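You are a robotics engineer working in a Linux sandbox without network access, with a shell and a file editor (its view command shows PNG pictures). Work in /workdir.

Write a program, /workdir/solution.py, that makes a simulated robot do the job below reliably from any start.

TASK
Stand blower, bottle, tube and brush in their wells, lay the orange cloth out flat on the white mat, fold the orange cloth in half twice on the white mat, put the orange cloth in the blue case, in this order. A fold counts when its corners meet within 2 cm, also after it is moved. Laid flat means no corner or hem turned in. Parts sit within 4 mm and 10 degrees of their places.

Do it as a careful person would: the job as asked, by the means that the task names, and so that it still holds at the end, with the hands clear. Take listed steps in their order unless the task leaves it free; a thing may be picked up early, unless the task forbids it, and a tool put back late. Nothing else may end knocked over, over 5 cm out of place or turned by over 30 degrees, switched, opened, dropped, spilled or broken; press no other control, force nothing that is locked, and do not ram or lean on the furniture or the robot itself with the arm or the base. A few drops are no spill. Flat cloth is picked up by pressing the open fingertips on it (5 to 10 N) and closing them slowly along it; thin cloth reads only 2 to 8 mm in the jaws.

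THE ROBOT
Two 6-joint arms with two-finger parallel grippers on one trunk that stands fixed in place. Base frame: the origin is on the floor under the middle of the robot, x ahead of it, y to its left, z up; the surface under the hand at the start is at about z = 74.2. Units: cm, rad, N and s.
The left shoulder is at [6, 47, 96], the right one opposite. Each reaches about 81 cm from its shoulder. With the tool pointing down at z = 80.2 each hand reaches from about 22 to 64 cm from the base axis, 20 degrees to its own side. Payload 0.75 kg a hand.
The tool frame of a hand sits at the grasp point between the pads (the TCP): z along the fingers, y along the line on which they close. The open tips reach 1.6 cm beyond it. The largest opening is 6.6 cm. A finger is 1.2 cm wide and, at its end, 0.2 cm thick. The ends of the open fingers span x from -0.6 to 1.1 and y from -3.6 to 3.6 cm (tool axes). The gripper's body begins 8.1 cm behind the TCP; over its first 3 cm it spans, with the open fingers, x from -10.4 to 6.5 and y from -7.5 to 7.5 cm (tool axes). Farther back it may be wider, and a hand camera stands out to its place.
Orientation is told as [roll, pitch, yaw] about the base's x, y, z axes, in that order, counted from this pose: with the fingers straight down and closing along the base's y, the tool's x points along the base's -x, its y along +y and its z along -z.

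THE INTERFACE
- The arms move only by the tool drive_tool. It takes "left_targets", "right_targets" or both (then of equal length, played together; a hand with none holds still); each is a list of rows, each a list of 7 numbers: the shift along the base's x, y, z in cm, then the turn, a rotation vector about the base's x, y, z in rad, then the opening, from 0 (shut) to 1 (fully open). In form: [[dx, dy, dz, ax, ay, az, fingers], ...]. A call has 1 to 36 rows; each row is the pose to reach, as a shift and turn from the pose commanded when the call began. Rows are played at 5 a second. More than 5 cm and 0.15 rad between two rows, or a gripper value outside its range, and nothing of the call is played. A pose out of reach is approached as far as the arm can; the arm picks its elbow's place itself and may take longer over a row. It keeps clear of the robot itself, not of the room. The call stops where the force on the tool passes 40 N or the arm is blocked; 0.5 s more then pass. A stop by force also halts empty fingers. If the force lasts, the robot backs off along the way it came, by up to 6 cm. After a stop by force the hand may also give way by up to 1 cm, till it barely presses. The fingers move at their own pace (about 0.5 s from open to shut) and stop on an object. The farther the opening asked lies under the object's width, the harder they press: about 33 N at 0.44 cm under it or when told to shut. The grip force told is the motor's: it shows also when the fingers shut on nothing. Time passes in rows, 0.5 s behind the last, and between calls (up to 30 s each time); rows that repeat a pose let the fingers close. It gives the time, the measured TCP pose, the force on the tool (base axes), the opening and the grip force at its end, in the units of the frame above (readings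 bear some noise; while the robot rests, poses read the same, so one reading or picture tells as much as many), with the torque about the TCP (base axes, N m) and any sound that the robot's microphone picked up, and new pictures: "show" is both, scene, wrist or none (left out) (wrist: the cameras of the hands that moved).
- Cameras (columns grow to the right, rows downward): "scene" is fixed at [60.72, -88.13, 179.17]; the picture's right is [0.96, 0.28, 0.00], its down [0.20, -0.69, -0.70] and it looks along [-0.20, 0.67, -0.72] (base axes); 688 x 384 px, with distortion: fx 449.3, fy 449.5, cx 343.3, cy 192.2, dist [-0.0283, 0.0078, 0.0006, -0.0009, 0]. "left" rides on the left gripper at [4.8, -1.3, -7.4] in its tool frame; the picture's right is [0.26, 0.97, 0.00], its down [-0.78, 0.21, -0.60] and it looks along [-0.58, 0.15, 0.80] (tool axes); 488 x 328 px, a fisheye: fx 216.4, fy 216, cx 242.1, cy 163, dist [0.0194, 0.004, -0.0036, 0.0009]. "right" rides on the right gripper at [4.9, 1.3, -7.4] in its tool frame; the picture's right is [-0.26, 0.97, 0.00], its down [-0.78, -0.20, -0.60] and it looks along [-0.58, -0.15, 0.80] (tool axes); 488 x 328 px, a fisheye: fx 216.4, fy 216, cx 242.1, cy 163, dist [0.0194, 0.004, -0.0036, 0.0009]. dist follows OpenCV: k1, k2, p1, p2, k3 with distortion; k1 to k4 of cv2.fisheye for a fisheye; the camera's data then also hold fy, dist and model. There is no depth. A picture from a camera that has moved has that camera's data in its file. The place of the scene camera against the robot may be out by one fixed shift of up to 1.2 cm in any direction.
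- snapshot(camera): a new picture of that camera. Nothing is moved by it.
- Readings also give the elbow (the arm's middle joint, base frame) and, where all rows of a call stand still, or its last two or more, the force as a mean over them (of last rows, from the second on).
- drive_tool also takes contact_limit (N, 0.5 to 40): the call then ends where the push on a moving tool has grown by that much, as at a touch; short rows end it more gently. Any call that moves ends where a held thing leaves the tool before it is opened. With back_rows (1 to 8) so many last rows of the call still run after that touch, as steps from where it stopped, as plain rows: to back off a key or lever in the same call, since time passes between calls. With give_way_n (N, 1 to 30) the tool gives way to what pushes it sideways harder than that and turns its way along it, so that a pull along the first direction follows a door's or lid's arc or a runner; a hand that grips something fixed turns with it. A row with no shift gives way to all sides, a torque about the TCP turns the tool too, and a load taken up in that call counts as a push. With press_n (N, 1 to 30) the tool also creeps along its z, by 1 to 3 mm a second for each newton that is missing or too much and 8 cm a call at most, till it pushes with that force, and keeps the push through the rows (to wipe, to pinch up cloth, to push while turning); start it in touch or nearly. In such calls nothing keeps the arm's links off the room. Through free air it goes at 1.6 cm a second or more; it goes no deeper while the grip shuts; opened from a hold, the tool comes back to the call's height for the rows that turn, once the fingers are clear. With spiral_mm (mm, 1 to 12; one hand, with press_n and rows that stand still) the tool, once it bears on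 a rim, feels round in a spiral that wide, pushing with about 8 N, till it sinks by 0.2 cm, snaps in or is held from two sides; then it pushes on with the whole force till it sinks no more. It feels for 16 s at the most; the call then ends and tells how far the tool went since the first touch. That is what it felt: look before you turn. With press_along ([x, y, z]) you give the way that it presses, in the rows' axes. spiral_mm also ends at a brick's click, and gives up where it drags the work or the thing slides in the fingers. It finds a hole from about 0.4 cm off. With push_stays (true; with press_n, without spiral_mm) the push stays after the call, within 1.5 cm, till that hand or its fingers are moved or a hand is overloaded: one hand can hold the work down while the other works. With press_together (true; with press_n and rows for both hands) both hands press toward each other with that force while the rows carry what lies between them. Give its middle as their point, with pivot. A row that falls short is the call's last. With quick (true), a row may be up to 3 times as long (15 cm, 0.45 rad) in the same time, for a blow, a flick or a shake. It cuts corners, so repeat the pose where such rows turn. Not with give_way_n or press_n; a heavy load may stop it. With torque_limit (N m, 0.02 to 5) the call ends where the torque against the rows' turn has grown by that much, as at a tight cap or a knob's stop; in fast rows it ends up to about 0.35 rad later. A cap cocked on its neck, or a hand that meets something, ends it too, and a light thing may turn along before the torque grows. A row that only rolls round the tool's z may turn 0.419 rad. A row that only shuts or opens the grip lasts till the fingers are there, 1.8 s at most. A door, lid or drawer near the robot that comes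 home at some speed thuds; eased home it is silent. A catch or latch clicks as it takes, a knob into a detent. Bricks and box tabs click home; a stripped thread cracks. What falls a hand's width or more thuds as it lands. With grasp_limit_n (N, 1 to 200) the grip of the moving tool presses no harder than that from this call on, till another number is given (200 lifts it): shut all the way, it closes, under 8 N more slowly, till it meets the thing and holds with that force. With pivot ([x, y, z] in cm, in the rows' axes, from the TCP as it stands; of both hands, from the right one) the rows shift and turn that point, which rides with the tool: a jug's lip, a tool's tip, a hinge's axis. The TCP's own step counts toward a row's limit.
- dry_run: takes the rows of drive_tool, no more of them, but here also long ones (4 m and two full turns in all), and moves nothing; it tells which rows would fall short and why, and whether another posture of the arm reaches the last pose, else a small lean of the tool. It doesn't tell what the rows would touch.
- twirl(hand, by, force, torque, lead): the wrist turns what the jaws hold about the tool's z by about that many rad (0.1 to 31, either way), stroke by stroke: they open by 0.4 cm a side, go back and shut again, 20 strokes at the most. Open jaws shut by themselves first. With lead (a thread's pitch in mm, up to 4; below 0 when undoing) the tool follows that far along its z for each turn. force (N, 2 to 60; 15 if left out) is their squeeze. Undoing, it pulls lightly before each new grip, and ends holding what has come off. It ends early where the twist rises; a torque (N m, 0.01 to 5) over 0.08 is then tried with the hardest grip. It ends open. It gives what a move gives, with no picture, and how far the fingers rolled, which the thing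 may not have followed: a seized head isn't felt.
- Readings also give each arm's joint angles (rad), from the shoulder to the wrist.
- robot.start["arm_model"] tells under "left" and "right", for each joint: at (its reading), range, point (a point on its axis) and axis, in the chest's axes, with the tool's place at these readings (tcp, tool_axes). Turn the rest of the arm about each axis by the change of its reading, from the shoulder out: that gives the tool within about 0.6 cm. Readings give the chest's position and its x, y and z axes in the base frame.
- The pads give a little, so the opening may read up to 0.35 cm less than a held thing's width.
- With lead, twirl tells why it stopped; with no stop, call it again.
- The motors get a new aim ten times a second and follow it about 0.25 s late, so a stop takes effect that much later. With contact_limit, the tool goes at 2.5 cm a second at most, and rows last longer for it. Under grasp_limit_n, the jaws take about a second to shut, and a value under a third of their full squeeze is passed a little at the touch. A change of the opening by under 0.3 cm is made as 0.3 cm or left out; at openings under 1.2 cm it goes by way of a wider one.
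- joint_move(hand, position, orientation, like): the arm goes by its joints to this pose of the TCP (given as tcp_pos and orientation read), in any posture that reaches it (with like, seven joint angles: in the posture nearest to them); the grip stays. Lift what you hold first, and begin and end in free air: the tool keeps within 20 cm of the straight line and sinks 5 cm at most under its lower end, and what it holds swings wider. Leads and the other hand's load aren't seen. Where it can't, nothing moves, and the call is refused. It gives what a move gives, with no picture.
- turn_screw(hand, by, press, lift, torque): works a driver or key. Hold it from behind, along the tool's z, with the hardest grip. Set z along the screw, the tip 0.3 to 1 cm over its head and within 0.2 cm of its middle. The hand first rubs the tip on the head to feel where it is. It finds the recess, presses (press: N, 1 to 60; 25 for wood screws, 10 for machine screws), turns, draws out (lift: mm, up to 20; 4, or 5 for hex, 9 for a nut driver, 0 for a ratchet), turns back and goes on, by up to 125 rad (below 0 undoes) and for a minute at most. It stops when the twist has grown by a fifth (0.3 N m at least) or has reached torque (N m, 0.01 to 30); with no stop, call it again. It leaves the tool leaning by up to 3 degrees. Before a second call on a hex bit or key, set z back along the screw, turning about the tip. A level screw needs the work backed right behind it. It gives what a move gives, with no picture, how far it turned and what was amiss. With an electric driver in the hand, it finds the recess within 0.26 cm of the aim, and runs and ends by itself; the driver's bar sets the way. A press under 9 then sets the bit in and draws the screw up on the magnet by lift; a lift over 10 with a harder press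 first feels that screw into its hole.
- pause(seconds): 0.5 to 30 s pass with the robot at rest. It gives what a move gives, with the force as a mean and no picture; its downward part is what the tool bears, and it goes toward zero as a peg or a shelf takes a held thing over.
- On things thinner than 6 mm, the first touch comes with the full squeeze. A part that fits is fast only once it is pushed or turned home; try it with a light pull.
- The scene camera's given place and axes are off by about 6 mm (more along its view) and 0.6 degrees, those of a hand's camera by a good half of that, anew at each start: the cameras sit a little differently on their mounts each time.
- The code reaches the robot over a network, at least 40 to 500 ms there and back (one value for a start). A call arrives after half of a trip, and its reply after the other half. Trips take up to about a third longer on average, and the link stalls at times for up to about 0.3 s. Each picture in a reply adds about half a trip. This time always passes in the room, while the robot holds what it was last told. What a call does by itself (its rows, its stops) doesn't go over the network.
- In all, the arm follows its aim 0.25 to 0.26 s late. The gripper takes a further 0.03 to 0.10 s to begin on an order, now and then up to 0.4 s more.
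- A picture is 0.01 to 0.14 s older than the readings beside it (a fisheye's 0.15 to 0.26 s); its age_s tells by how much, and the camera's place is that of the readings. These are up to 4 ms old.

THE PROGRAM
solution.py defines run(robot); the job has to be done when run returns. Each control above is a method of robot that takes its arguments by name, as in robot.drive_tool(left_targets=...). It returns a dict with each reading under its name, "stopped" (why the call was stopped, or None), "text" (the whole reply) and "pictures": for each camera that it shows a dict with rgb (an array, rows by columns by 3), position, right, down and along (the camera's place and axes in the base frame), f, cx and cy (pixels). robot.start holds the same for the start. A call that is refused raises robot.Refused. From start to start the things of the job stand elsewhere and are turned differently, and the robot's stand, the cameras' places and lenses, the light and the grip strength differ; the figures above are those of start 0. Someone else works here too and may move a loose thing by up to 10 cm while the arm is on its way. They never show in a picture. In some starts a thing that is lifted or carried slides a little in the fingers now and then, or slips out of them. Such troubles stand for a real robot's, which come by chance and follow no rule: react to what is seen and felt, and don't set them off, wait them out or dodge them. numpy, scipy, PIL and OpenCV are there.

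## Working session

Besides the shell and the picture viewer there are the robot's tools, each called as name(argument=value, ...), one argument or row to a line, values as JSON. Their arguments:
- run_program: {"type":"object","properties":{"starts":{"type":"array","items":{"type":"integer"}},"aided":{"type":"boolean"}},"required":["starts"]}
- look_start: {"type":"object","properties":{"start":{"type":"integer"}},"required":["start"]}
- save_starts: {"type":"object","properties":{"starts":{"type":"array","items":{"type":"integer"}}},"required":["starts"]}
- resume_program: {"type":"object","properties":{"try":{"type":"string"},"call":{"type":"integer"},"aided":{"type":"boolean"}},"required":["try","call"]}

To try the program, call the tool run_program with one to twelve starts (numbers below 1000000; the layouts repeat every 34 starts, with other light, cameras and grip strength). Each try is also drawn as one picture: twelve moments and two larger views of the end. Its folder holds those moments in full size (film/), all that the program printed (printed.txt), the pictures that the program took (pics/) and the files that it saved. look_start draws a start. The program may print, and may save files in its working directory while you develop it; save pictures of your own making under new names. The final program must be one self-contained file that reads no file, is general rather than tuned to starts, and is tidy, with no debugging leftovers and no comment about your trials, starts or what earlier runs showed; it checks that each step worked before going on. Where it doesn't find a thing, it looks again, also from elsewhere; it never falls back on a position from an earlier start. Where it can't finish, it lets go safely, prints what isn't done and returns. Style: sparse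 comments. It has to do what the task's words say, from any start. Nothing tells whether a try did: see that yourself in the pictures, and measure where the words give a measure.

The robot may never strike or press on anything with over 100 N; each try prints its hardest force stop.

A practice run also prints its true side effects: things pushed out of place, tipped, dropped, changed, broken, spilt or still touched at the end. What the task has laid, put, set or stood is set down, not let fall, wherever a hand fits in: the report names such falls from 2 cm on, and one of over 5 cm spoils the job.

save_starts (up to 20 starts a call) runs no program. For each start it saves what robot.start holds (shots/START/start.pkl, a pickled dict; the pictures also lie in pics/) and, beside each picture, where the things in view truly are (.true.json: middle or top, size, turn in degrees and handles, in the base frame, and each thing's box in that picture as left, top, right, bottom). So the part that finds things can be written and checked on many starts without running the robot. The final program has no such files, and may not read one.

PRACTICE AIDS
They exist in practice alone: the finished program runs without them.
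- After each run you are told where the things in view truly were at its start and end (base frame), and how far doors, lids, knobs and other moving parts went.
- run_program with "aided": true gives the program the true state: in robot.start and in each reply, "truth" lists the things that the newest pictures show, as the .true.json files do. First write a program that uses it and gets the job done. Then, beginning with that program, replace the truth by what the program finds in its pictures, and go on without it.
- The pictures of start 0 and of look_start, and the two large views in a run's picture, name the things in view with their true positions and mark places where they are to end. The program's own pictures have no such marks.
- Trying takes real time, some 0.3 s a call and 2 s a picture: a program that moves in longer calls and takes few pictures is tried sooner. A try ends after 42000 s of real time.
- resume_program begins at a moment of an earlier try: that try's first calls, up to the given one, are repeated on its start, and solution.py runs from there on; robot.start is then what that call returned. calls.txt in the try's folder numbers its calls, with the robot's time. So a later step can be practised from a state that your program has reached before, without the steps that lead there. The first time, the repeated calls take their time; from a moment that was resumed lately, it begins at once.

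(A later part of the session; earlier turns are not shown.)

```bash
cd /workdir; sed -n 30,200p src_bak13/g_fold.py; cat t24.py; sed -n 465,480p dev.py
```

```text
        point = self.loose + along * self.along + inward * self.inward + z * UP
        return on_lower_finger(point, attitude(bearing(self.inward), SCOOP, roll - np.pi / 2), opening)


class Folder(Spreader):
    def first_fold(self, outline):
        """The cloth is hung from its middle line and laid down, which lines the halves up by itself."""
        near_right, far_right, far_left, near_left = outline.quad()
        middles = (near_left + far_left) / 2, (near_right + far_right) / 2
        across, way = unit(middles[0] - middles[1]), self.mat.R[:, 0]
        grips = {arm: Grip(middle - 2 * arm.side * across, bearing(across) - arm.side * np.pi / 2, 4.0) for arm, middle in zip(self.arms, middles)}
        if not all(self.can_take(arm, grip) for arm, grip in grips.items()):
            raise OutOfReach("the cloth's sides are out of reach")
        self.hover(grips)
        self.pinch(grips)
        self.cloth_at = self.mat.point(self.hem_line() + 7.3, 3.3)
        first, end = (self.left.tip + self.right.tip) / 2, self.cloth_at + 6 * way
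        offsets = {arm: 0.98 * at_height(arm.tip - first, 0.0) for arm in grips}
        turn = wrap(bearing(way) + np.pi / 2 - bearing(across))

        def along(*places, **options):
            self.draw({arm: [(at_height(point, MAT_Z + z) + rot(UP * share * turn) @ offsets[arm], grip.closing + share * turn)
                             for point, z, share in places] for arm, grip in grips.items()}, step=1.5, **options)

        along((first, 17, 0), (end - 20 * way, 17, 1), rest=4)
        along(*[(end - back * way, z, 1) for back, z in ((18.4, 14), (14, 11), (4, 4), (0, 1.1))])
        self.release(dict.fromkeys(grips, 4 * way))

    def crease(self, outline):
        """Both hands stroke the first fold flat, from its middle to its ends."""
        near_right, far_right, far_left, _ = outline.quad()
        middle, across = (far_right + far_left) / 2 + V.get("inset", 0.8) * unit(near_right - far_right), unit(far_left - far_right)
        grips = {arm: Grip(middle + 3 * arm.side * across, bearing(across) - arm.side * np.pi / 2, 0.0, lean=-0.6 * arm.side * across)
                 for arm in self.arms}
        if not all(self.can_take(arm, grip) for arm, grip in grips.items()):
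            raise OutOfReach("the fold is out of reach")
        log("  gap", arms_gap({arm: grip.pose for arm, grip in grips.items()}))  #D
        self.hover(grips)
        self.touch_down(grips, 6)
        tell(self, "on fold"); snap(self, "on fold")  #D
        self.bear_down({arm: [(run * arm.side * across, 0.0) for run in np.linspace(0.8, 11, 14)] for arm in grips}, 6)
        tell(self, "creased"); snap(self, "creased")  #D
        self.lift_off(grips)

    def hem_line(self):
        """Where on the mat the hems are to lie: within the left hand's reach, and with room for the right one beside the wells."""
        return np.clip(32 - self.mat.centre[0], -18, -10.5)

    def corner_near(self, point, outward, half):
        """The outermost point of the cloth on the mat near this place, as the right hand sees it."""
        view, grid = self.look(self.right), Grid(point, half, 0.08)
        cloth = grid.xy[ndimage.binary_opening(is_orange(grid.draw(view, view.colours(), MAT_Z + 0.15)), iterations=2)]
        if len(cloth) < 100:
            raise Lost("the cloth's corner is not in sight")
        reach = cloth @ outward[:2]
        corner = at_height(cloth[reach > reach.max() - 0.3].mean(0), MAT_Z) + 0.3 * outward
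        corner_note(self, view, grid, corner)  #D
        return corner

    def held_corner(self):
        """How far the corners stand out beside the right hand's fingertips, and lie back from them."""
        view = self.look(self.right)
        p, R = view.tool
        in_jaws = view.placed((view.p - p - R @ TIP) @ R[:, [2, 0, 1]], R[:, [2, 0, 1]].T @ view.R)
        column, row = in_jaws.project(np.zeros(3))
        rows, columns = np.nonzero(ndimage.binary_opening(is_orange(view.colours())))
        near = (rows > row - 28) & (rows < row + 45) & (columns > column - 110)
        outermost = near & (columns < np.min(columns[near], initial=999) + 4)
        if not outermost.any():
            return np.zeros(2)
        ahead, beside, _ = in_jaws.on_plane([columns[outermost].mean() - 2, rows[outermost].mean()], -0.27)
        return np.array([beside, -ahead])

    def slip_out(self, back, rise=0.0):
        """The right hand opens with its lower finger at rest, and draws that out from under the cloth."""
        arm = self.right
        tip, R = arm.tip, arm.pose[1]
        self.follow({arm: [on_lower_finger(tip - 0.2 * gap * UP, R, gap) for gap in (0.7, 1.4, 2.0)]}, {arm: 2 / FULL_OPEN}, grasp_limit_n=200)
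        self.go(arm, *[(arm.pose[0] + 3.2 * back + z * UP, R) for z in (rise, 7)], step=1)

    def take_edge(self, edge, flap, inset, is_held):
        """The left hand lifts the closed corner; the right one goes under all layers there, runs along the edge and shuts."""
        left, right = self.arms
        edge.grip = next((grip for grip in edge.grips(flap) if self.can_take(left, grip)), None)
        entry = [edge.under(9, 0, 1, 0.8), edge.under(6.5, 2, 0.3), edge.under(inset, 2, 0.3)]
        if not edge.grip or min(hand_gap(pose, FULL_OPEN, np.r_[self.obstacles(), self.case.spheres()]) for pose in entry) < -1:
            raise OutOfReach("the cloth's edge is out of reach")
        self.hover({left: edge.grip})
        self.pinch({left: edge.grip}, press=5, squeeze=200)
        edge.pinched, (p, R) = left.tip, left.pose
        tell(self, "pinched"); wide(self, "pinched", left)  #D
        for lift, inset in ((5.5, inset), (6.5, inset + 0.9), (5, inset + 1.3)):
            self.go(left, (p + lift * (UP - 0.2 * edge.along), R), step=1)
            self.go(right, edge.under(2, -6, 12), edge.under(2, -2, 4), grip=1.0, rest=3)
            edge.loose = self.corner_near(edge.loose + edge.along, -unit(edge.along + edge.inward), 5)
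            gate = (left.tip - edge.loose) @ edge.along + 0.5
            self.go(right, edge.under(gate, -1.5, 3, 0.8))
            self.go(right, edge.under(gate, 0, 1, 0.8), edge.under(gate, 2.5, 0.3, 0.8), edge.under(gate - 4, 2.3, 0.3), step=0.8)
            tell(self, "in"); wide(self, "in", right)  #D
            self.go(left, (p + 2 * UP + 0.5 * edge.along, R), step=1)
            self.go(right, edge.under(inset, 2, 0.3), step=0.6)
            self.follow({right: [edge.under(inset, 2, 1.5 - 1.2 * share, 0, share * FULL_OPEN) for share in np.linspace(1, 0, 9)[1:]]},
                        {right: 0.0}, rest=4, grasp_limit_n=200)
            tell(self, "shut"); wide(self, f"shut {right.opening}", right)  #D
            if left.opening > 0.07 and is_held():
                return
            self.slip_out(-edge.inward)
        self.go(left, (p + 0.5 * UP, R), step=1)
        self.unpinch({left: edge.grip})
        raise Lost("not all layers came between the fingers")

    def second_fold(self, outline):
        """The half is hung by its right end; the other end is laid down, and the held one brought back on to it."""
        left, right = self.arms
        edge, (u, v), held = Edge(outline), self.mat.R.T[:2], np.zeros(2)

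        def is_held():
            held[:] = self.held_corner()
            log("  held", held, held_truly(self))  #D
            return right.opening > 0.07 and 0.7 < held[0] < 3.2 and 1.0 < held[1] < 3.8

        def carry(*places, **options):
            """Places are the right fingertips' point and how far both hands are turned up with the hanging cloth."""
            closing = edge.grip.closing - bearing(edge.along) + self.mat.yaw
            self.move({left: [left.hand(point + span * u, closing, (0.7 + up) * heading(closing - np.pi / 2)) for point, up in places],
                       right: [right.hand(point, bearing(v), (SCOOP - up) * v) for point, up in places]}, rest=3, **options)
            if min(left.opening, right.opening) < 0.04:
                raise Lost("the cloth has slipped")

        self.take_edge(edge, 2.4, 1.3, is_held)
        span = (edge.pinched - outline.quad()[0]) @ edge.along - held[0] - 1
        log("  span", span, (edge.pinched - right.tip) @ edge.along + 0.3)  #D
        start = self.mat.point(self.hem_line() + 3, max(-17, -12 - self.mat.centre[1]))
        self.cloth_at = start + 5 * u + 13 * v
        carry((at_height(right.tip, MAT_Z + 7), 0.2), (start + 31 * UP, 0.4), step=1.5)
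        tell(self, "hang"); snap(self, "hang"); log("  pull", left.force, right.force)  #D
        carry(*[(start + way * v + z * UP, 0.4) for way, z in ((1.6, 28), (6, 25), (16, 18), (22, 13.5))], step=1.5)
        tell(self, "laid"); snap(self, "laid")  #D
        goal = start + 6 * v - 3 * u
        for short, z, up in ((6, 8, 0.2), (2, 4, 0), (0, 1.3, 0)):
            goal = self.corner_near(goal, -unit(u + v), 4 + short / 2)
            carry((goal + (held[0] + 0.4) * u + (0.85 * held[1] + 0.2 + short) * v + z * UP, up), step=1)
        tell(self, "down"); wide(self, "down", right)  #D
        self.land([left], 3)
        self.slip_out(-v)
        tell(self, "free")  #D
        self.unpinch({left: edge.grip})
        tell(self, "FOLDED"); wide(self, "free", right)  #D

    def in_case(self, outline):
        return np.abs(self.case.local(outline.points)[:, :2]).max() < Case.HALF

    def stow(self, outline):
        """The open edge is turned up against the inner finger, and by it the cloth is drawn in over the case's wall."""
        arm, edge, back = self.right, Edge(outline), self.case.R[:, 1]
        flap, along = ((4.0, 6.2), (4.5, 7.0), (4.2, 5.5))[self.misses % 3]
        width = flap + 1.3
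        grip = Grip(edge.loose + along * edge.along + (flap - width / 2) * edge.inward, bearing(edge.inward), width,
                    width / 2 * edge.inward, slope=0.06)
        if not self.can_take(arm, grip):
            raise OutOfReach("the folded cloth is out of reach")
        self.hover({arm: grip})
        self.pinch({arm: grip}, press=5, squeeze=200, thickness=0.25)
        tell(self, "pinch"); wide(self, "stow", arm)  #D
        pinched = arm.pose
        self.draw({arm: [(arm.tip + 3 * edge.inward + 5 * UP, grip.closing)]}, step=1.2, rest=3, leans={arm: 0.25 * edge.inward})
        view = self.look(arm)
        beneath = [edge.loose + x * edge.along + y * edge.inward for x in range(0, 8) for y in (2, 2.5, 3)]
        tell(self, "raised"); wide(self, "raised", arm); log("  beneath", np.mean(is_orange(sample(view.colours(), view.project(beneath)))))  #D
        if np.mean(is_orange(sample(view.colours(), view.project(beneath)))) > 0.6:
            self.misses += 1
from lib import *
exec(open('e79.py').read())
c=restore(Job,None,'runs/116_start87/packed'); L,R=c.arms
nr=np.array([32.8,-5.3,74.2]); across=np.array([0,1.,0]); way=np.array([1.,0,0])
for lean in (.5,.6,.66,.7):
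    g=Grip(nr+2*across+.85*way,np.pi,3.7,1.85*way,lean*across,-.06); print(lean,c.can_take(R,g),c.room(g.pose),R.inverse(*g.pose))
for lean in (.6,.8,.95):
  rp=R.hand(nr+3.1*across+2.7*way+5.5*UP,np.pi,lean*across); print(lean,R.inverse(*rp))
  for b in (0,-.35,-.55):
    print('  ',b,[[round(arms_gap({L:under(nr+s*across+2.2*way+.3*UP,b,.8,5,r),R:rp}),1) for r in (-.5,0,.5)] for s in (5.5,6.5,8)], c.room(under(nr+7*across+2.2*way+.3*UP,b,.8,5,0)))
def trail(a,F,g,w,way,pitch=0):
    tip=F+w/2*way
    for _ in range(3):
        p,R=a.hand(tip,g.closing,g.lean+pitch*way); tip=F+w/2*R[:,1]*np.sign(R[:,1]@way)
    return tip-R@TIP,R
def corners_of(o):
    Q=o.quad(); out=[]
    for q,a,b in zip(Q,np.roll(Q,1,0),np.roll(Q,-1,0)):
        u,v=unit(q-a),unit(q-b); P=o.points[norm(o.points-q)<3.5]-q
        out.append(q+np.percentile(P@u,80)*u+np.percentile(P@v,80)*v)
    return np.array(out)
```

```bash
cd /workdir; G='VARIANT|TRY|FOLDED|sides' S=1 ./show.sh 211 212 213
```

```text
== runs/211_start87
SEEN 0 VARIANT {}
TRY held [ 0.86 -0.15 -1.39  1.85 -2.27  1.92] 4.06 9.94
  FOLDED   0:(12.0 2.3 0.1) 1:(9.9 4.6 0.1) 2:(8.9 4.9 1.7) 3:(-2.6 -5.6 2.5) max 16.8 [3.47, 3.54] R (12.8 -7.7 7.4) L (11.2 2.5 7.8)
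  sides [14.17 15.34 15.39 13.87] [0.17 0.33 2.41 0.8 ] 1.13 209.93
== runs/212_start87
SEEN 0 VARIANT {'err': [-0.4, 0.4]}
TRY held [ 0.38  0.14 -2.57  1.2  -0.16 -2.34] 0.9 9.86
  FOLDED   0:(11.0 5.1 0.1) 1:(11.1 4.9 0.2) 2:(10.9 4.7 0.4) 3:(10.0 5.4 0.8) max 1.3 [3.5, 3.45] R (12.4 -6.8 7.4) L (11.9 3.6 7.7)
  sides [14.99 14.83 14.98 14.68] [0.41 0.2  0.62 0.56] 0.32 218.93
== runs/213_start87
SEEN 0 VARIANT {'err': [0.4, -0.4]}
TRY held [ 0.09 -0.   -1.98  2.08 -1.69  1.84] 4.62 9.86
  FOLDED   0:(12.6 1.9 0.1) 1:(12.1 2.0 0.3) 2:(11.8 2.2 0.3) 3:(0.1 -4.8 2.0) max 14.3 [3.52, 3.49] R (13.3 -9.8 7.1) L (13.1 0.4 7.9)
  sides [14.48 14.55 14.53 14.65] [0.57 0.75 0.34 0.48] 0.31 210.07
```

View /workdir/v/a.png

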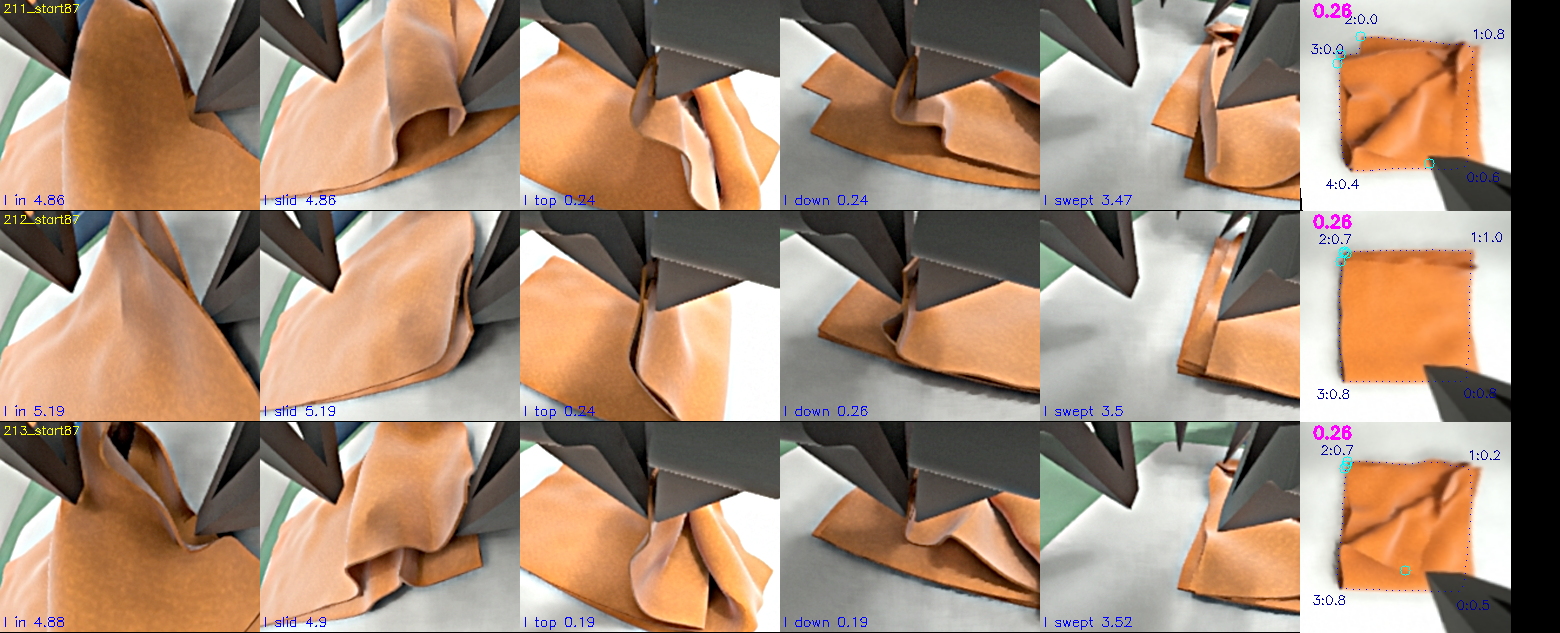

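```bash
cd /workdir; ./build.sh e80.py; cat > t25.py <<'E'
from lib import *
exec(open('e80.py').read())
c=restore(Job,None,'runs/116_start87/packed'); L,R=c.arms
across=np.array([0,1.,0]); way=np.array([1.,0,0])
for X in (32.8,36):
 nr=np.array([X,-5.3,74.2])
 for lift in (6,7.5):
  rp=R.hand(nr+2.5*across+2.7*way+lift*UP,np.pi,.6*across)
  for gate in (1,2):
   res=[]
   for b in (-.2,-.35,-.55,-.75):
    for p in (.6,.7,.8,.9):
     for r in (-.8,-.5,0,.5,.8):
      for w in (5,6.6):
        P=under(nr+(2.5+gate)*across+2.3*way+.3*UP,b,p,w,r)
        if L.reaches(P) and c.room(P)>.5: res.append((round(arms_gap({L:P,R:rp}),1),b,p,r,w,round(float(L.inverse(*P)[4]),2),round(float(c.room(P)),1)))
   print(X,lift,gate,sorted(res)[::-1][:6]); print('      ',[x for x in res if x[1]==-.35 and x[2]==.8 and x[4]==6.6])
E
python3 t25.py; grep -n "def room" -A14 src/d_items.py; grep -n "def hand_gap" -B8 -A14 src/d_items.py
```

```text
32.8 6 1 [(np.float64(2.6), -0.75, 0.9, 0.8, 6.6, 0.39, 0.7), (np.float64(2.2), -0.75, 0.9, 0.5, 5, 0.4, 0.7), (np.float64(2.2), -0.75, 0.8, 0.8, 5, 0.29, 1.5), (np.float64(2.0), -0.75, 0.8, 0.8, 6.6, 0.27, 1.9), (np.float64(1.8), -0.75, 0.9, 0.5, 6.6, 0.39, 1.3), (np.float64(1.7), -0.55, 0.9, 0.5, 6.6, 0.51, 0.9)]
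       [(np.float64(-0.5), -0.35, 0.8, 0.5, 6.6, 0.61, 1.4), (np.float64(0.7), -0.35, 0.8, 0.8, 6.6, 0.6, 0.8)]
32.8 6 2 [(np.float64(3.5), -0.75, 0.9, 0.8, 6.6, 0.41, 0.7), (np.float64(3.1), -0.75, 0.8, 0.8, 5, 0.29, 1.5), (np.float64(3.0), -0.75, 0.9, 0.5, 5, 0.41, 0.7), (np.float64(3.0), -0.75, 0.8, 0.8, 6.6, 0.28, 1.9), (np.float64(2.7), -0.75, 0.9, 0.5, 6.6, 0.4, 1.3), (np.float64(2.6), -0.55, 0.9, 0.5, 6.6, 0.52, 0.9)]
       [(np.float64(0.4), -0.35, 0.8, 0.5, 6.6, 0.6, 1.4), (np.float64(1.7), -0.35, 0.8, 0.8, 6.6, 0.59, 0.8)]
32.8 7.5 1 [(np.float64(3.2), -0.75, 0.9, 0.8, 6.6, 0.39, 0.7), (np.float64(2.9), -0.75, 0.9, 0.5, 5, 0.4, 0.7), (np.float64(2.4), -0.75, 0.9, 0.5, 6.6, 0.39, 1.3), (np.float64(2.3), -0.55, 0.9, 0.5, 6.6, 0.51, 0.9), (np.float64(2.3), -0.75, 0.8, 0.5, 5, 0.29, 2.0), (np.float64(2.2), -0.75, 0.8, 0.8, 5, 0.29, 1.5)]
       [(np.float64(0.4), -0.35, 0.8, 0.5, 6.6, 0.61, 1.4), (np.float64(0.6), -0.35, 0.8, 0.8, 6.6, 0.6, 0.8)]
32.8 7.5 2 [(np.float64(3.8), -0.75, 0.9, 0.8, 6.6, 0.41, 0.7), (np.float64(3.7), -0.75, 0.9, 0.5, 5, 0.41, 0.7), (np.float64(3.2), -0.75, 0.9, 0.5, 6.6, 0.4, 1.3), (np.float64(3.1), -0.55, 0.9, 0.5, 6.6, 0.52, 0.9), (np.float64(3.1), -0.75, 0.8, 0.5, 5, 0.29, 2.0), (np.float64(2.8), -0.75, 0.8, 0.8, 5, 0.29, 1.5)]
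       [(np.float64(1.1), -0.35, 0.8, 0.5, 6.6, 0.6, 1.4), (np.float64(1.1), -0.35, 0.8, 0.8, 6.6, 0.59, 0.8)]
36 6 1 [(np.float64(2.6), -0.75, 0.9, 0.8, 6.6, 0.34, 0.7), (np.float64(2.5), -0.55, 0.9, 0.8, 6.6, 0.46, 0.7), (np.float64(2.2), -0.75, 0.9, 0.5, 5, 0.35, 0.7), (np.float64(2.2), -0.75, 0.8, 0.8, 5, 0.24, 1.5), (np.float64(2.0), -0.55, 0.9, 0.5, 5, 0.48, 0.7), (np.float64(2.0), -0.75, 0.8, 0.8, 6.6, 0.22, 1.9)]
       [(np.float64(-0.1), -0.35, 0.8, 0, 6.6, 0.61, 2.0), (np.float64(-0.5), -0.35, 0.8, 0.5, 6.6, 0.58, 2.5), (np.float64(0.7), -0.35, 0.8, 0.8, 6.6, 0.57, 1.4)]
36 6 2 [(np.float64(3.5), -0.75, 0.9, 0.8, 6.6, 0.35, 0.7), (np.float64(3.4), -0.55, 0.9, 0.8, 6.6, 0.47, 0.7), (np.float64(3.1), -0.75, 0.8, 0.8, 5, 0.24, 1.5), (np.float64(3.0), -0.75, 0.9, 0.5, 5, 0.36, 0.7), (np.float64(3.0), -0.75, 0.8, 0.8, 6.6, 0.22, 1.9), (np.float64(2.9), -0.55, 0.9, 0.5, 5, 0.48, 0.7)]
       [(np.float64(0.7), -0.35, 0.8, 0, 6.6, 0.6, 2.0), (np.float64(0.4), -0.35, 0.8, 0.5, 6.6, 0.57, 2.5), (np.float64(1.7), -0.35, 0.8, 0.8, 6.6, 0.56, 1.4)]
36 7.5 1 [(np.float64(3.2), -0.75, 0.9, 0.8, 6.6, 0.34, 0.7), (np.float64(2.9), -0.75, 0.9, 0.5, 5, 0.35, 0.7), (np.float64(2.8), -0.55, 0.9, 0.5, 5, 0.48, 0.7), (np.float64(2.6), -0.55, 0.9, 0.8, 6.6, 0.46, 0.7), (np.float64(2.4), -0.75, 0.9, 0.5, 6.6, 0.33, 1.3), (np.float64(2.4), -0.75, 0.9, 0, 5, 0.35, 0.6)]
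       [(np.float64(0.7), -0.35, 0.8, 0, 6.6, 0.61, 2.0), (np.float64(0.4), -0.35, 0.8, 0.5, 6.6, 0.58, 2.5), (np.float64(0.6), -0.35, 0.8, 0.8, 6.6, 0.57, 1.4)]
36 7.5 2 [(np.float64(3.8), -0.75, 0.9, 0.8, 6.6, 0.35, 0.7), (np.float64(3.7), -0.75, 0.9, 0.5, 5, 0.36, 0.7), (np.float64(3.5), -0.55, 0.9, 0.5, 5, 0.48, 0.7), (np.float64(3.2), -0.75, 0.9, 0.5, 6.6, 0.34, 1.3), (np.float64(3.1), -0.55, 0.9, 0.8, 6.6, 0.47, 0.7), (np.float64(3.1), -0.55, 0.9, 0.5, 6.6, 0.47, 1.3)]
       [(np.float64(1.3), -0.35, 0.8, 0, 6.6, 0.6, 2.0), (np.float64(1.1), -0.35, 0.8, 0.5, 6.6, 0.57, 2.5), (np.float64(1.1), -0.35, 0.8, 0.8, 6.6, 0.56, 1.4)]
135:    def room(self, pose):
136-        """How far the hand's body keeps from the table, the case, the walls and the robot's stand."""
137-        corners = pose[0] + HAND_CORNERS @ pose[1].T
138-        x, y = self.mat.local(corners).T
139-        below = np.where(self.case.gap(corners) < 5, Case.RIM - 1.5, TABLE_Z) if self.case else Case.RIM
140-        stand = np.maximum(corners[:, 0] - STAND_X, corners[:, 2] - STAND_Z)
141-        return min(FAR_WALL - x.max(), SIDE_WALL - y.max(), np.min(corners[:, 2] - below), stand.min())
142-
143-    def obstacles(self, but=None):
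144-        return np.vstack([self.heap] + [item.spheres() for item in self.items if item is not but and item.foot is not None])
145-
146-    @staticmethod
147-    def opening_for(item):
148-        return min(FULL_OPEN, item.width + 2.2)
149-
5-PAD = np.array([0.26, 0.0, 0.6])
6-HAND_CORNERS = np.array([*itertools.product((-10.4, 6.5), (-7.5, 7.5), (-8.1, -12, -16, -20)), (7.5, 0, -6.5)])
7-
8-
9-class Lost(Trouble):
10-    """A thing is no longer where it was seen or held."""
11-
12-
13:def hand_gap(pose, opening, balls):
14-    """How near the hand comes to balls given as rows of (x, y, z, radius)."""
15-    x, y, z = ((balls[:, :3] - pose[0]) @ pose[1]).T
16-    back, out = TIP[2] - z, np.abs(y) - opening / 2
17-    finger = np.max([np.abs(x - 0.26) - 0.5 - 0.3 * np.clip(back, 0, 6), -out, 0.9 * (out - 0.3 - 0.45 * np.maximum(back, 0)), -back], 0)
18-    body = np.max([x - 6.5, -10.4 - x, np.abs(y) - 7.5, z + 8.1], 0)
19-    camera = norm(np.c_[x - 5.2, y / 1.5, z + 8.5]) - 3
20-    return np.min(np.min([finger, body, camera], 0) - balls[:, 3], initial=9.0)
21-
22-
23-class ItemHands(Cell):
24-    """Finds the items, brings them over to the right hand by way of the mat and stands them in their wells."""
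25-
26-    def __init__(self, robot):
27-        super().__init__(robot)
```

```bash
cd /workdir; python3 - <<'E'
s=open('e80.py').read()
s=s.replace("lift=6,gate=4.3,deep=2.0,","lift=7,gate=1.2,deep=2.2,d0=3.2,b0=-.6,p0=.85,r0=.7,y0=.5,").replace("short=4.2","short=3.9").replace("ins=1.7","ins=2.0").replace("w=5.,","w=5.5,")
s=s.replace("    def U(s,d,z,w=w): return under(nr+s*across+d*way+z*UP,B+b,pitch,w)\n","    def U(s,d,z,w=w,k=0): return under(nr+s*across+d*way+z*UP,B+b+k*(b0-b),pitch+k*(p0-pitch),w,k*r0)\n")
a=s.index("    c.move({R:[rp(lift,1.1)]"); b=s.index("    c.move({R:[rp(down)]")
s=s[:a]+"""    c.move({R:[rp(lift,y0)],L:[U(ins+gate+3,-1,5,k=1)]},step=1.5); near(c,'before',L)
    c.go(L,U(ins+gate+.5,-.5,z+.7,k=1),U(ins+gate,d0,z,k=1),step=.8); near(c,'in',L); tell(c,'in')
    c.go(L,U(ins+gate+4.5,(deep+d0)/2,z,k=.7),step=.8); near(c,'mid',L)
"""+s[b:]
s=s.replace("; near(c,'down',L)","").replace("; near(c,'swept',L)","")
open('e81.py','w').write(s)
E
./build.sh e81.py; echo '[{"ins":1.7},{"err":[0.4,-0.7]},{"err":[-0.4,0.4]}]' > queue.json
```

```text
(no output)
```

resume_program(
  try="209_start87",
  call=393,
  aided=true,
)

```text
start 87: the program ran to its end; ended at 662 s after 29 calls; force stops 0; side effects: none; picture: runs/214_start87/film.png
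truly, at the start (base frame, cm): black air blower middle [51.4, 39.2, 79.4], turned -174.0 degrees; white spray bottle middle [42.5, 44.8, 79.1], turned 87.0 degrees; yellow swab tube middle [43.1, 33.6, 78.2], turned -69.0 degrees; red keyboard brush middle [61.8, 29.5, 78.6], turned -78.0 degrees; orange cloth middle [31.5, 41.8, 76.1], its own corners [[27.1, 40.1, 74.1], [35.9, 37.2, 74.1], [32.4, 35.3, 82.7], [29.9, 56.0, 74.3]], 22% lying open; white mat top [43.5, 6.0, 74.2], turned -90.0 degrees; blue case top [37.0, -27.5, 74.4], turned -90.0 degrees; blue case middle [40.2, -27.5, 75.5], turned -90.0 degrees
truly, at the end (base frame, cm): black air blower middle [51.6, -19.5, 79.8], turned 100.0 degrees; white spray bottle middle [51.5, -25.9, 79.5], turned 16.0 degrees; yellow swab tube middle [51.6, -31.3, 78.6], turned -112.0 degrees; red keyboard brush middle [51.6, -36.1, 79.0], turned -122.0 degrees; orange cloth middle [46.0, 4.8, 74.8], its own corners [[52.0, 12.3, 74.3], [51.7, 12.4, 74.4], [54.1, 10.3, 74.3], [52.6, 11.4, 74.6]], 26% lying open; white mat top [43.5, 6.0, 74.2], turned -90.0 degrees; blue case top [37.0, -27.5, 74.4], turned -90.0 degrees; blue case middle [40.2, -27.5, 75.5], turned -90.0 degrees
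```

resume_program(
  try="209_start87",
  call=393,
  aided=true,
)

```text
start 87: the program ran to its end; ended at 662 s after 29 calls; force stops 0; side effects: none; picture: runs/215_start87/film.png
truly, at the start (base frame, cm): black air blower middle [51.4, 39.2, 79.4], turned -174.0 degrees; white spray bottle middle [42.5, 44.8, 79.1], turned 87.0 degrees; yellow swab tube middle [43.1, 33.6, 78.2], turned -69.0 degrees; red keyboard brush middle [61.8, 29.5, 78.6], turned -78.0 degrees; orange cloth middle [31.5, 41.8, 76.1], its own corners [[27.1, 40.1, 74.1], [35.9, 37.2, 74.1], [32.4, 35.3, 82.7], [29.9, 56.0, 74.3]], 22% lying open; white mat top [43.5, 6.0, 74.2], turned -90.0 degrees; blue case top [37.0, -27.5, 74.4], turned -90.0 degrees; blue case middle [40.2, -27.5, 75.5], turned -90.0 degrees
truly, at the end (base frame, cm): black air blower middle [51.6, -19.5, 79.8], turned 100.0 degrees; white spray bottle middle [51.5, -25.9, 79.5], turned 16.0 degrees; yellow swab tube middle [51.6, -31.3, 78.6], turned -112.0 degrees; red keyboard brush middle [51.6, -36.1, 79.0], turned -122.0 degrees; orange cloth middle [46.7, 4.0, 74.7], its own corners [[52.2, 11.0, 74.3], [51.9, 11.1, 74.4], [55.0, 11.0, 74.3], [51.9, 11.4, 76.7]], 27% lying open; white mat top [43.5, 6.0, 74.2], turned -90.0 degrees; blue case top [37.0, -27.5, 74.4], turned -90.0 degrees; blue case middle [40.2, -27.5, 75.5], turned -90.0 degrees
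```

resume_program(
  try="209_start87",
  call=393,
  aided=true,
)

```text
start 87: the program ran to its end; ended at 662 s after 29 calls; force stops 0; side effects: none; picture: runs/216_start87/film.png
truly, at the start (base frame, cm): black air blower middle [51.4, 39.2, 79.4], turned -174.0 degrees; white spray bottle middle [42.5, 44.8, 79.1], turned 87.0 degrees; yellow swab tube middle [43.1, 33.6, 78.2], turned -69.0 degrees; red keyboard brush middle [61.8, 29.5, 78.6], turned -78.0 degrees; orange cloth middle [31.5, 41.8, 76.1], its own corners [[27.1, 40.1, 74.1], [35.9, 37.2, 74.1], [32.4, 35.3, 82.7], [29.9, 56.0, 74.3]], 22% lying open; white mat top [43.5, 6.0, 74.2], turned -90.0 degrees; blue case top [37.0, -27.5, 74.4], turned -90.0 degrees; blue case middle [40.2, -27.5, 75.5], turned -90.0 degrees
truly, at the end (base frame, cm): black air blower middle [51.6, -19.5, 79.8], turned 100.0 degrees; white spray bottle middle [51.5, -25.9, 79.5], turned 16.0 degrees; yellow swab tube middle [51.6, -31.3, 78.6], turned -112.0 degrees; red keyboard brush middle [51.6, -36.1, 79.0], turned -122.0 degrees; orange cloth middle [46.9, 4.2, 74.6], its own corners [[53.7, 11.4, 74.3], [53.8, 11.3, 74.5], [54.4, 10.5, 74.6], [53.6, 10.6, 74.9]], 26% lying open; white mat top [43.5, 6.0, 74.2], turned -90.0 degrees; blue case top [37.0, -27.5, 74.4], turned -90.0 degrees; blue case middle [40.2, -27.5, 75.5], turned -90.0 degrees
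```

```bash
cd /workdir; G='VARIANT|TRY|FOLDED|sides|STOP|NEAR|FAILED|  in ' S=1 ./show.sh 214 215 216
```

```text
== runs/214_start87
SEEN 0 VARIANT {'ins': 1.7}
  in       0:(16.8 1.6 0.1) 1:(16.8 1.3 0.3) 2:(-11.8 -2.7 0.8) 3:(-12.2 0.3 0.3) max 29.0 [5.47, 0.2] R (-8.3 -9.6 6.3) L (-6.4 -8.3 2.0)
TRY held [-3.28 -0.19 -3.08 -0.75 -0.28 -3.88] 2.65 9.91
  FOLDED   0:(8.5 6.3 0.1) 1:(8.2 6.4 0.2) 2:(10.6 4.3 0.1) 3:(9.1 5.4 0.4) max 3.2 [3.54, 3.49] R (11.1 -5.7 6.6) L (9.7 4.6 7.8)
  sides [14.1  14.61 15.77 14.43] [0.4  0.27 1.6  0.39] 0.65 213.88
== runs/215_start87
SEEN 0 VARIANT {'err': [0.4, -0.7]}
  in       0:(16.3 1.8 0.1) 1:(16.2 1.6 0.3) 2:(-12.3 -3.5 1.4) 3:(-12.6 -1.6 0.2) max 29.1 [5.47, 0.26] R (-7.7 -10.2 6.2) L (-6.1 -8.8 2.0)
TRY held [-2.48 -0.71 -4.42  0.86 -0.21 -2.01] 4.14 9.47
  FOLDED   0:(8.7 5.0 0.1) 1:(8.4 5.1 0.2) 2:(11.5 5.0 0.1) 3:(8.4 5.4 2.5) max 3.9 [3.54, 3.5] R (11.0 -6.4 7.3) L (9.9 3.5 7.9)
  sides [13.81 15.25 17.08 14.74] [0.3  0.73 1.31 0.68] 0.8 226.07
== runs/216_start87
SEEN 0 VARIANT {'err': [-0.4, 0.4]}
  in       0:(17.8 2.1 0.1) 1:(18.0 1.8 0.2) 2:(-11.8 1.6 0.8) 3:(-11.6 1.8 0.3) max 29.8 [5.47, 0.15] R (-8.6 -8.9 6.2) L (-6.5 -7.5 2.0)
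TRY held [-0.37  0.08 -2.81  0.27 -0.22 -2.7 ] 0.71 9.58
  FOLDED   0:(10.2 5.4 0.1) 1:(10.3 5.3 0.3) 2:(10.9 4.5 0.4) 3:(10.1 4.6 0.7) max 1.2 [3.45, 3.5] R (12.1 -6.3 6.9) L (11.5 3.9 8.1)
  sides [14.74 14.76 14.97 14.38] [0.28 0.37 0.61 0.27] 0.14 215.62
```

View /workdir/v/a.png

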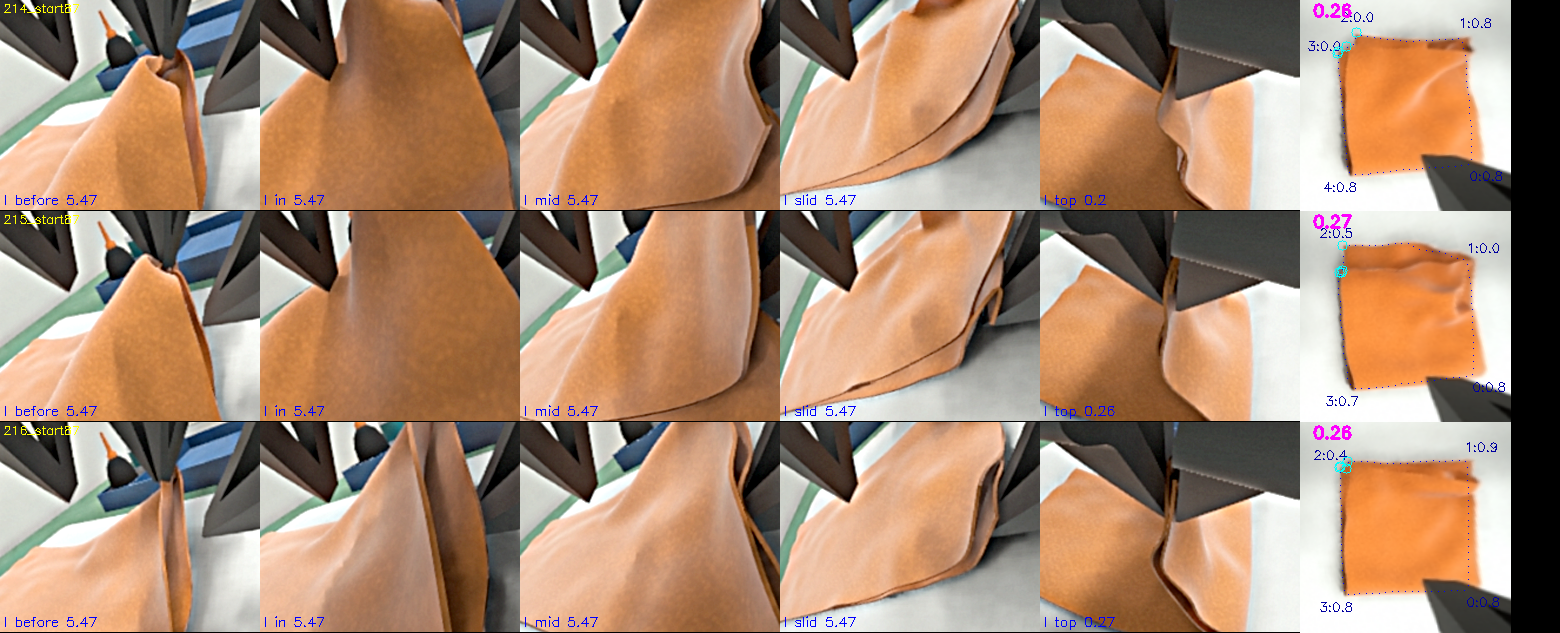

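```bash
cd /workdir; sed -i 's/flap=2.7/flap=2.2/; s/lift=7,gate=1.2/lift=4.2,gate=1.8/; s/d0=3.2/d0=2.6/; s/U(ins+gate+3,-1,5,k=1)/U(ins+gate+1.5,-2,5,k=1)/; s/near(c,.before.,L)/near(c,"before",L); tell(c,"before")/' e81.py; ./build.sh e81.py; echo '[{},{"err":[0.5,-0.5]},{"err":[-0.4,0.4]}]' > queue.json
```

```text
(no output)
```

resume_program(
  try="209_start87",
  call=393,
  aided=true,
)

```text
start 87: the program ran to its end; ended at 661 s after 29 calls; force stops 0; side effects: none; picture: runs/217_start87/film.png
truly, at the start (base frame, cm): black air blower middle [51.4, 39.2, 79.4], turned -174.0 degrees; white spray bottle middle [42.5, 44.8, 79.1], turned 87.0 degrees; yellow swab tube middle [43.1, 33.6, 78.2], turned -69.0 degrees; red keyboard brush middle [61.8, 29.5, 78.6], turned -78.0 degrees; orange cloth middle [31.5, 41.8, 76.1], its own corners [[27.1, 40.1, 74.1], [35.9, 37.2, 74.1], [32.4, 35.3, 82.7], [29.9, 56.0, 74.3]], 22% lying open; white mat top [43.5, 6.0, 74.2], turned -90.0 degrees; blue case top [37.0, -27.5, 74.4], turned -90.0 degrees; blue case middle [40.2, -27.5, 75.5], turned -90.0 degrees
truly, at the end (base frame, cm): black air blower middle [51.6, -19.5, 79.8], turned 100.0 degrees; white spray bottle middle [51.5, -25.9, 79.5], turned 16.0 degrees; yellow swab tube middle [51.6, -31.3, 78.6], turned -112.0 degrees; red keyboard brush middle [51.6, -36.1, 79.0], turned -122.0 degrees; orange cloth middle [48.5, 4.7, 74.7], its own corners [[54.5, 11.5, 74.3], [54.7, 11.2, 74.4], [55.5, 12.5, 74.3], [54.9, 12.1, 74.8]], 26% lying open; white mat top [43.5, 6.0, 74.2], turned -90.0 degrees; blue case top [37.0, -27.5, 74.4], turned -90.0 degrees; blue case middle [40.2, -27.5, 75.5], turned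 -90.0 degrees
```

resume_program(
  try="209_start87",
  call=393,
  aided=true,
)

```text
start 87: the program ran to its end; ended at 661 s after 29 calls; force stops 0; side effects: none; picture: runs/218_start87/film.png
truly, at the start (base frame, cm): black air blower middle [51.4, 39.2, 79.4], turned -174.0 degrees; white spray bottle middle [42.5, 44.8, 79.1], turned 87.0 degrees; yellow swab tube middle [43.1, 33.6, 78.2], turned -69.0 degrees; red keyboard brush middle [61.8, 29.5, 78.6], turned -78.0 degrees; orange cloth middle [31.5, 41.8, 76.1], its own corners [[27.1, 40.1, 74.1], [35.9, 37.2, 74.1], [32.4, 35.3, 82.7], [29.9, 56.0, 74.3]], 22% lying open; white mat top [43.5, 6.0, 74.2], turned -90.0 degrees; blue case top [37.0, -27.5, 74.4], turned -90.0 degrees; blue case middle [40.2, -27.5, 75.5], turned -90.0 degrees
truly, at the end (base frame, cm): black air blower middle [51.6, -19.5, 79.8], turned 100.0 degrees; white spray bottle middle [51.5, -25.9, 79.5], turned 16.0 degrees; yellow swab tube middle [51.6, -31.3, 78.6], turned -112.0 degrees; red keyboard brush middle [51.6, -36.1, 79.0], turned -122.0 degrees; orange cloth middle [47.4, 4.6, 74.7], its own corners [[53.7, 11.5, 74.3], [53.4, 11.6, 74.4], [54.6, 12.4, 74.3], [53.3, 11.6, 74.9]], 27% lying open; white mat top [43.5, 6.0, 74.2], turned -90.0 degrees; blue case top [37.0, -27.5, 74.4], turned -90.0 degrees; blue case middle [40.2, -27.5, 75.5], turned -90.0 degrees
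```

resume_program(
  try="209_start87",
  call=393,
  aided=true,
)

```text
start 87: the program ran to its end; ended at 662 s after 29 calls; force stops 0; side effects: none; picture: runs/219_start87/film.png
truly, at the start (base frame, cm): black air blower middle [51.4, 39.2, 79.4], turned -174.0 degrees; white spray bottle middle [42.5, 44.8, 79.1], turned 87.0 degrees; yellow swab tube middle [43.1, 33.6, 78.2], turned -69.0 degrees; red keyboard brush middle [61.8, 29.5, 78.6], turned -78.0 degrees; orange cloth middle [31.5, 41.8, 76.1], its own corners [[27.1, 40.1, 74.1], [35.9, 37.2, 74.1], [32.4, 35.3, 82.7], [29.9, 56.0, 74.3]], 22% lying open; white mat top [43.5, 6.0, 74.2], turned -90.0 degrees; blue case top [37.0, -27.5, 74.4], turned -90.0 degrees; blue case middle [40.2, -27.5, 75.5], turned -90.0 degrees
truly, at the end (base frame, cm): black air blower middle [51.6, -19.5, 79.8], turned 100.0 degrees; white spray bottle middle [51.5, -25.9, 79.5], turned 16.0 degrees; yellow swab tube middle [51.6, -31.3, 78.6], turned -112.0 degrees; red keyboard brush middle [51.6, -36.1, 79.0], turned -122.0 degrees; orange cloth middle [47.0, 3.9, 74.8], its own corners [[56.1, 8.9, 74.3], [53.1, 12.5, 74.3], [53.8, 11.5, 74.4], [40.9, 4.7, 76.7]], 28% lying open; white mat top [43.5, 6.0, 74.2], turned -90.0 degrees; blue case top [37.0, -27.5, 74.4], turned -90.0 degrees; blue case middle [40.2, -27.5, 75.5], turned -90.0 degrees
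```

```bash
cd /workdir; G='VARIANT|TRY|FOLDED|sides|STOP|NEAR|FAILED|  in |before' S=1 ./show.sh 217 218 219
```

```text
== runs/217_start87
SEEN 0 VARIANT {}
  before   0:(18.2 2.1 0.1) 1:(18.4 1.7 0.2) 2:(-11.2 2.7 1.2) 3:(-11.3 2.5 0.4) max 29.7 [5.47, 0.39] R (-9.4 -9.0 3.4) L (-11.2 -5.0 6.7)
  in       0:(18.2 2.1 0.1) 1:(18.4 1.7 0.2) 2:(-11.2 2.7 1.2) 3:(-11.3 2.5 0.4) max 29.7 [5.47, 0.39] R (-9.4 -9.0 3.4) L (-6.4 -7.2 2.0)
TRY held [ 0.93  0.06 -3.26  0.85 -0.24 -2.99] 0.41 9.82
  FOLDED   0:(11.0 5.5 0.1) 1:(11.2 5.2 0.2) 2:(12.0 6.5 0.1) 3:(11.4 6.1 0.6) max 1.5 [3.49, 3.49] R (12.7 -6.6 7.2) L (12.3 3.9 7.6)
  sides [14.42 15.69 15.11 14.38] [0.2  1.43 0.42 0.41] 0.56 218.45
== runs/218_start87
SEEN 0 VARIANT {'err': [0.5, -0.5]}
  before   0:(17.6 1.8 0.1) 1:(17.8 1.5 0.2) 2:(-11.9 1.0 0.5) 3:(-11.8 1.6 0.2) max 29.7 [5.47, 0.27] R (-8.8 -9.5 3.4) L (-10.7 -5.5 6.8)
  in       0:(17.6 1.8 0.1) 1:(17.8 1.5 0.2) 2:(-11.9 0.7 0.5) 3:(-11.8 1.1 0.2) max 29.7 [5.47, 0.27] R (-8.8 -9.5 3.4) L (-6.0 -7.7 2.0)
TRY held [-0.11  0.04 -4.09  0.74 -0.15 -2.74] 1.62 9.63
  FOLDED   0:(10.2 5.5 0.1) 1:(9.9 5.6 0.2) 2:(11.1 6.4 0.1) 3:(9.8 5.6 0.7) max 1.6 [3.49, 3.49] R (12.6 -6.1 7.6) L (11.3 4.0 7.9)
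  sides [14.6  15.19 15.57 14.5 ] [0.49 1.14 0.54 0.56] 1.0 219.41
== runs/219_start87
SEEN 0 VARIANT {'err': [-0.4, 0.4]}
  before   0:(17.9 2.2 0.1) 1:(18.1 1.9 0.2) 2:(-11.5 1.9 1.0) 3:(-11.5 2.0 0.3) max 29.6 [5.47, 0.15] R (-9.8 -8.6 3.5) L (-11.7 -4.7 6.8)
  in       0:(17.8 2.2 0.1) 1:(18.0 1.9 0.2) 2:(-11.6 1.5 0.9) 3:(-11.6 1.5 0.2) max 29.6 [5.47, 0.15] R (-9.8 -8.5 3.5) L (-6.8 -6.7 2.2)
TRY held [-0.86  0.07 -2.82  2.57 -0.91  1.36] 5.49 9.69
  FOLDED   0:(12.6 2.9 0.1) 1:(9.6 6.5 0.1) 2:(10.3 5.5 0.2) 3:(-2.6 -1.3 2.5) max 16.0 [3.54, 3.5] R (13.1 -4.9 7.6) L (10.8 4.8 8.1)
  sides [15.25 16.36 16.44 14.22] [0.51 1.25 2.6  0.79] 2.04 231.85
```

View /workdir/v/a.png

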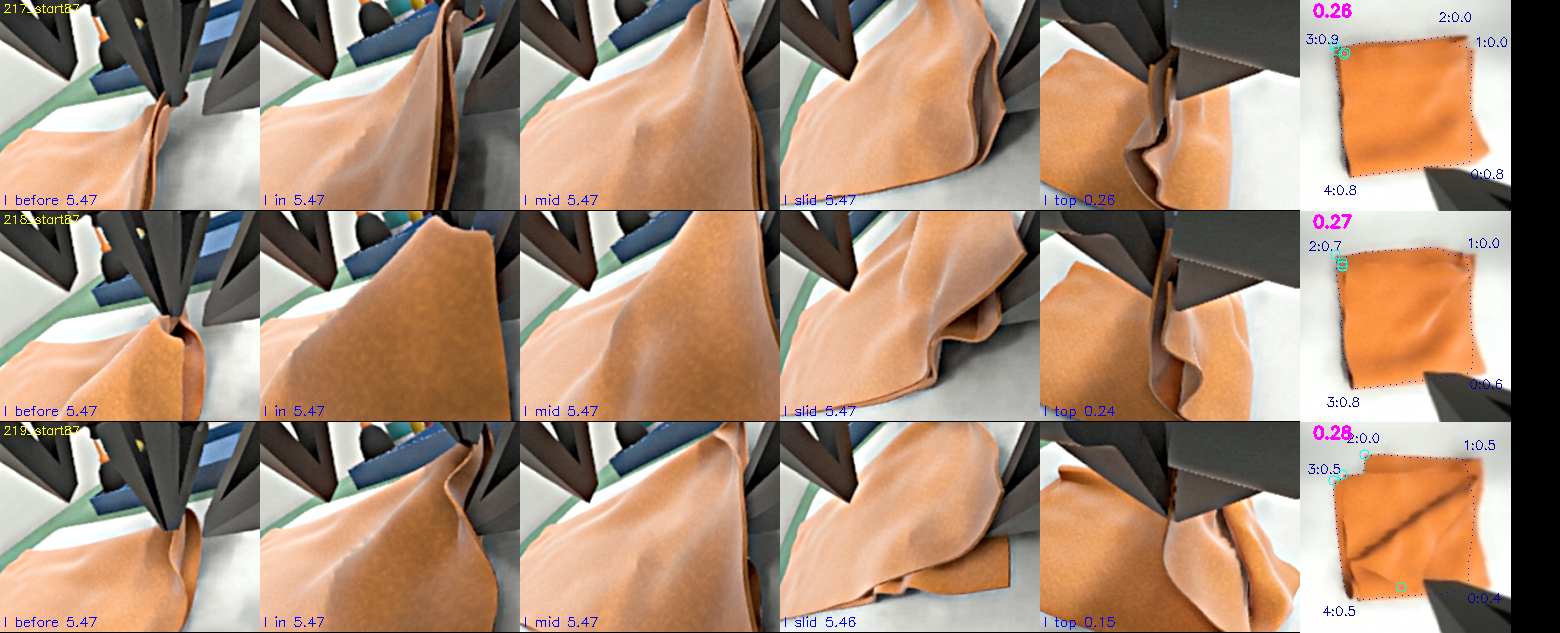

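```bash
cd /workdir; sed -i 's/flap=2.2/flap=2.3/; s/ins=2.0/ins=1.4/; s/lift=4.2,gate=1.8/lift=4.4,gate=0.6/; s/y0=.5/y0=.4/; s/F\[L\]-1.5\*fa/F[L]-1.8*fa/' e81.py; ./build.sh e81.py; echo '[{},{"err":[0.5,-0.5]},{"err":[-0.5,0.5]},{"err":[-0.5,-0.4]}]' > queue.json
```

```text
(no output)
```

resume_program(
  try="209_start87",
  call=393,
  aided=true,
)

```text
start 87: the program ran to its end; ended at 661 s after 29 calls; force stops 0; side effects: none; picture: runs/220_start87/film.png
truly, at the start (base frame, cm): black air blower middle [51.4, 39.2, 79.4], turned -174.0 degrees; white spray bottle middle [42.5, 44.8, 79.1], turned 87.0 degrees; yellow swab tube middle [43.1, 33.6, 78.2], turned -69.0 degrees; red keyboard brush middle [61.8, 29.5, 78.6], turned -78.0 degrees; orange cloth middle [31.5, 41.8, 76.1], its own corners [[27.1, 40.1, 74.1], [35.9, 37.2, 74.1], [32.4, 35.3, 82.7], [29.9, 56.0, 74.3]], 22% lying open; white mat top [43.5, 6.0, 74.2], turned -90.0 degrees; blue case top [37.0, -27.5, 74.4], turned -90.0 degrees; blue case middle [40.2, -27.5, 75.5], turned -90.0 degrees
truly, at the end (base frame, cm): black air blower middle [51.6, -19.5, 79.8], turned 100.0 degrees; white spray bottle middle [51.5, -25.9, 79.5], turned 16.0 degrees; yellow swab tube middle [51.6, -31.3, 78.6], turned -112.0 degrees; red keyboard brush middle [51.6, -36.1, 79.0], turned -122.0 degrees; orange cloth middle [46.8, 4.5, 74.6], its own corners [[53.6, 11.6, 74.3], [53.8, 11.3, 74.4], [54.3, 11.2, 74.5], [53.3, 10.8, 74.9]], 25% lying open; white mat top [43.5, 6.0, 74.2], turned -90.0 degrees; blue case top [37.0, -27.5, 74.4], turned -90.0 degrees; blue case middle [40.2, -27.5, 75.5], turned -90.0 degrees
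```

resume_program(
  try="209_start87",
  call=393,
  aided=true,
)

```text
start 87: the program ran to its end; ended at 661 s after 29 calls; force stops 0; side effects: none; picture: runs/221_start87/film.png
truly, at the start (base frame, cm): black air blower middle [51.4, 39.2, 79.4], turned -174.0 degrees; white spray bottle middle [42.5, 44.8, 79.1], turned 87.0 degrees; yellow swab tube middle [43.1, 33.6, 78.2], turned -69.0 degrees; red keyboard brush middle [61.8, 29.5, 78.6], turned -78.0 degrees; orange cloth middle [31.5, 41.8, 76.1], its own corners [[27.1, 40.1, 74.1], [35.9, 37.2, 74.1], [32.4, 35.3, 82.7], [29.9, 56.0, 74.3]], 22% lying open; white mat top [43.5, 6.0, 74.2], turned -90.0 degrees; blue case top [37.0, -27.5, 74.4], turned -90.0 degrees; blue case middle [40.2, -27.5, 75.5], turned -90.0 degrees
truly, at the end (base frame, cm): black air blower middle [51.6, -19.5, 79.8], turned 100.0 degrees; white spray bottle middle [51.5, -25.9, 79.5], turned 16.0 degrees; yellow swab tube middle [51.6, -31.3, 78.6], turned -112.0 degrees; red keyboard brush middle [51.6, -36.1, 79.0], turned -122.0 degrees; orange cloth middle [47.5, 4.4, 74.6], its own corners [[53.6, 11.6, 74.3], [53.8, 11.3, 74.4], [54.8, 11.6, 74.4], [54.3, 11.6, 75.0]], 25% lying open; white mat top [43.5, 6.0, 74.2], turned -90.0 degrees; blue case top [37.0, -27.5, 74.4], turned -90.0 degrees; blue case middle [40.2, -27.5, 75.5], turned -90.0 degrees
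```

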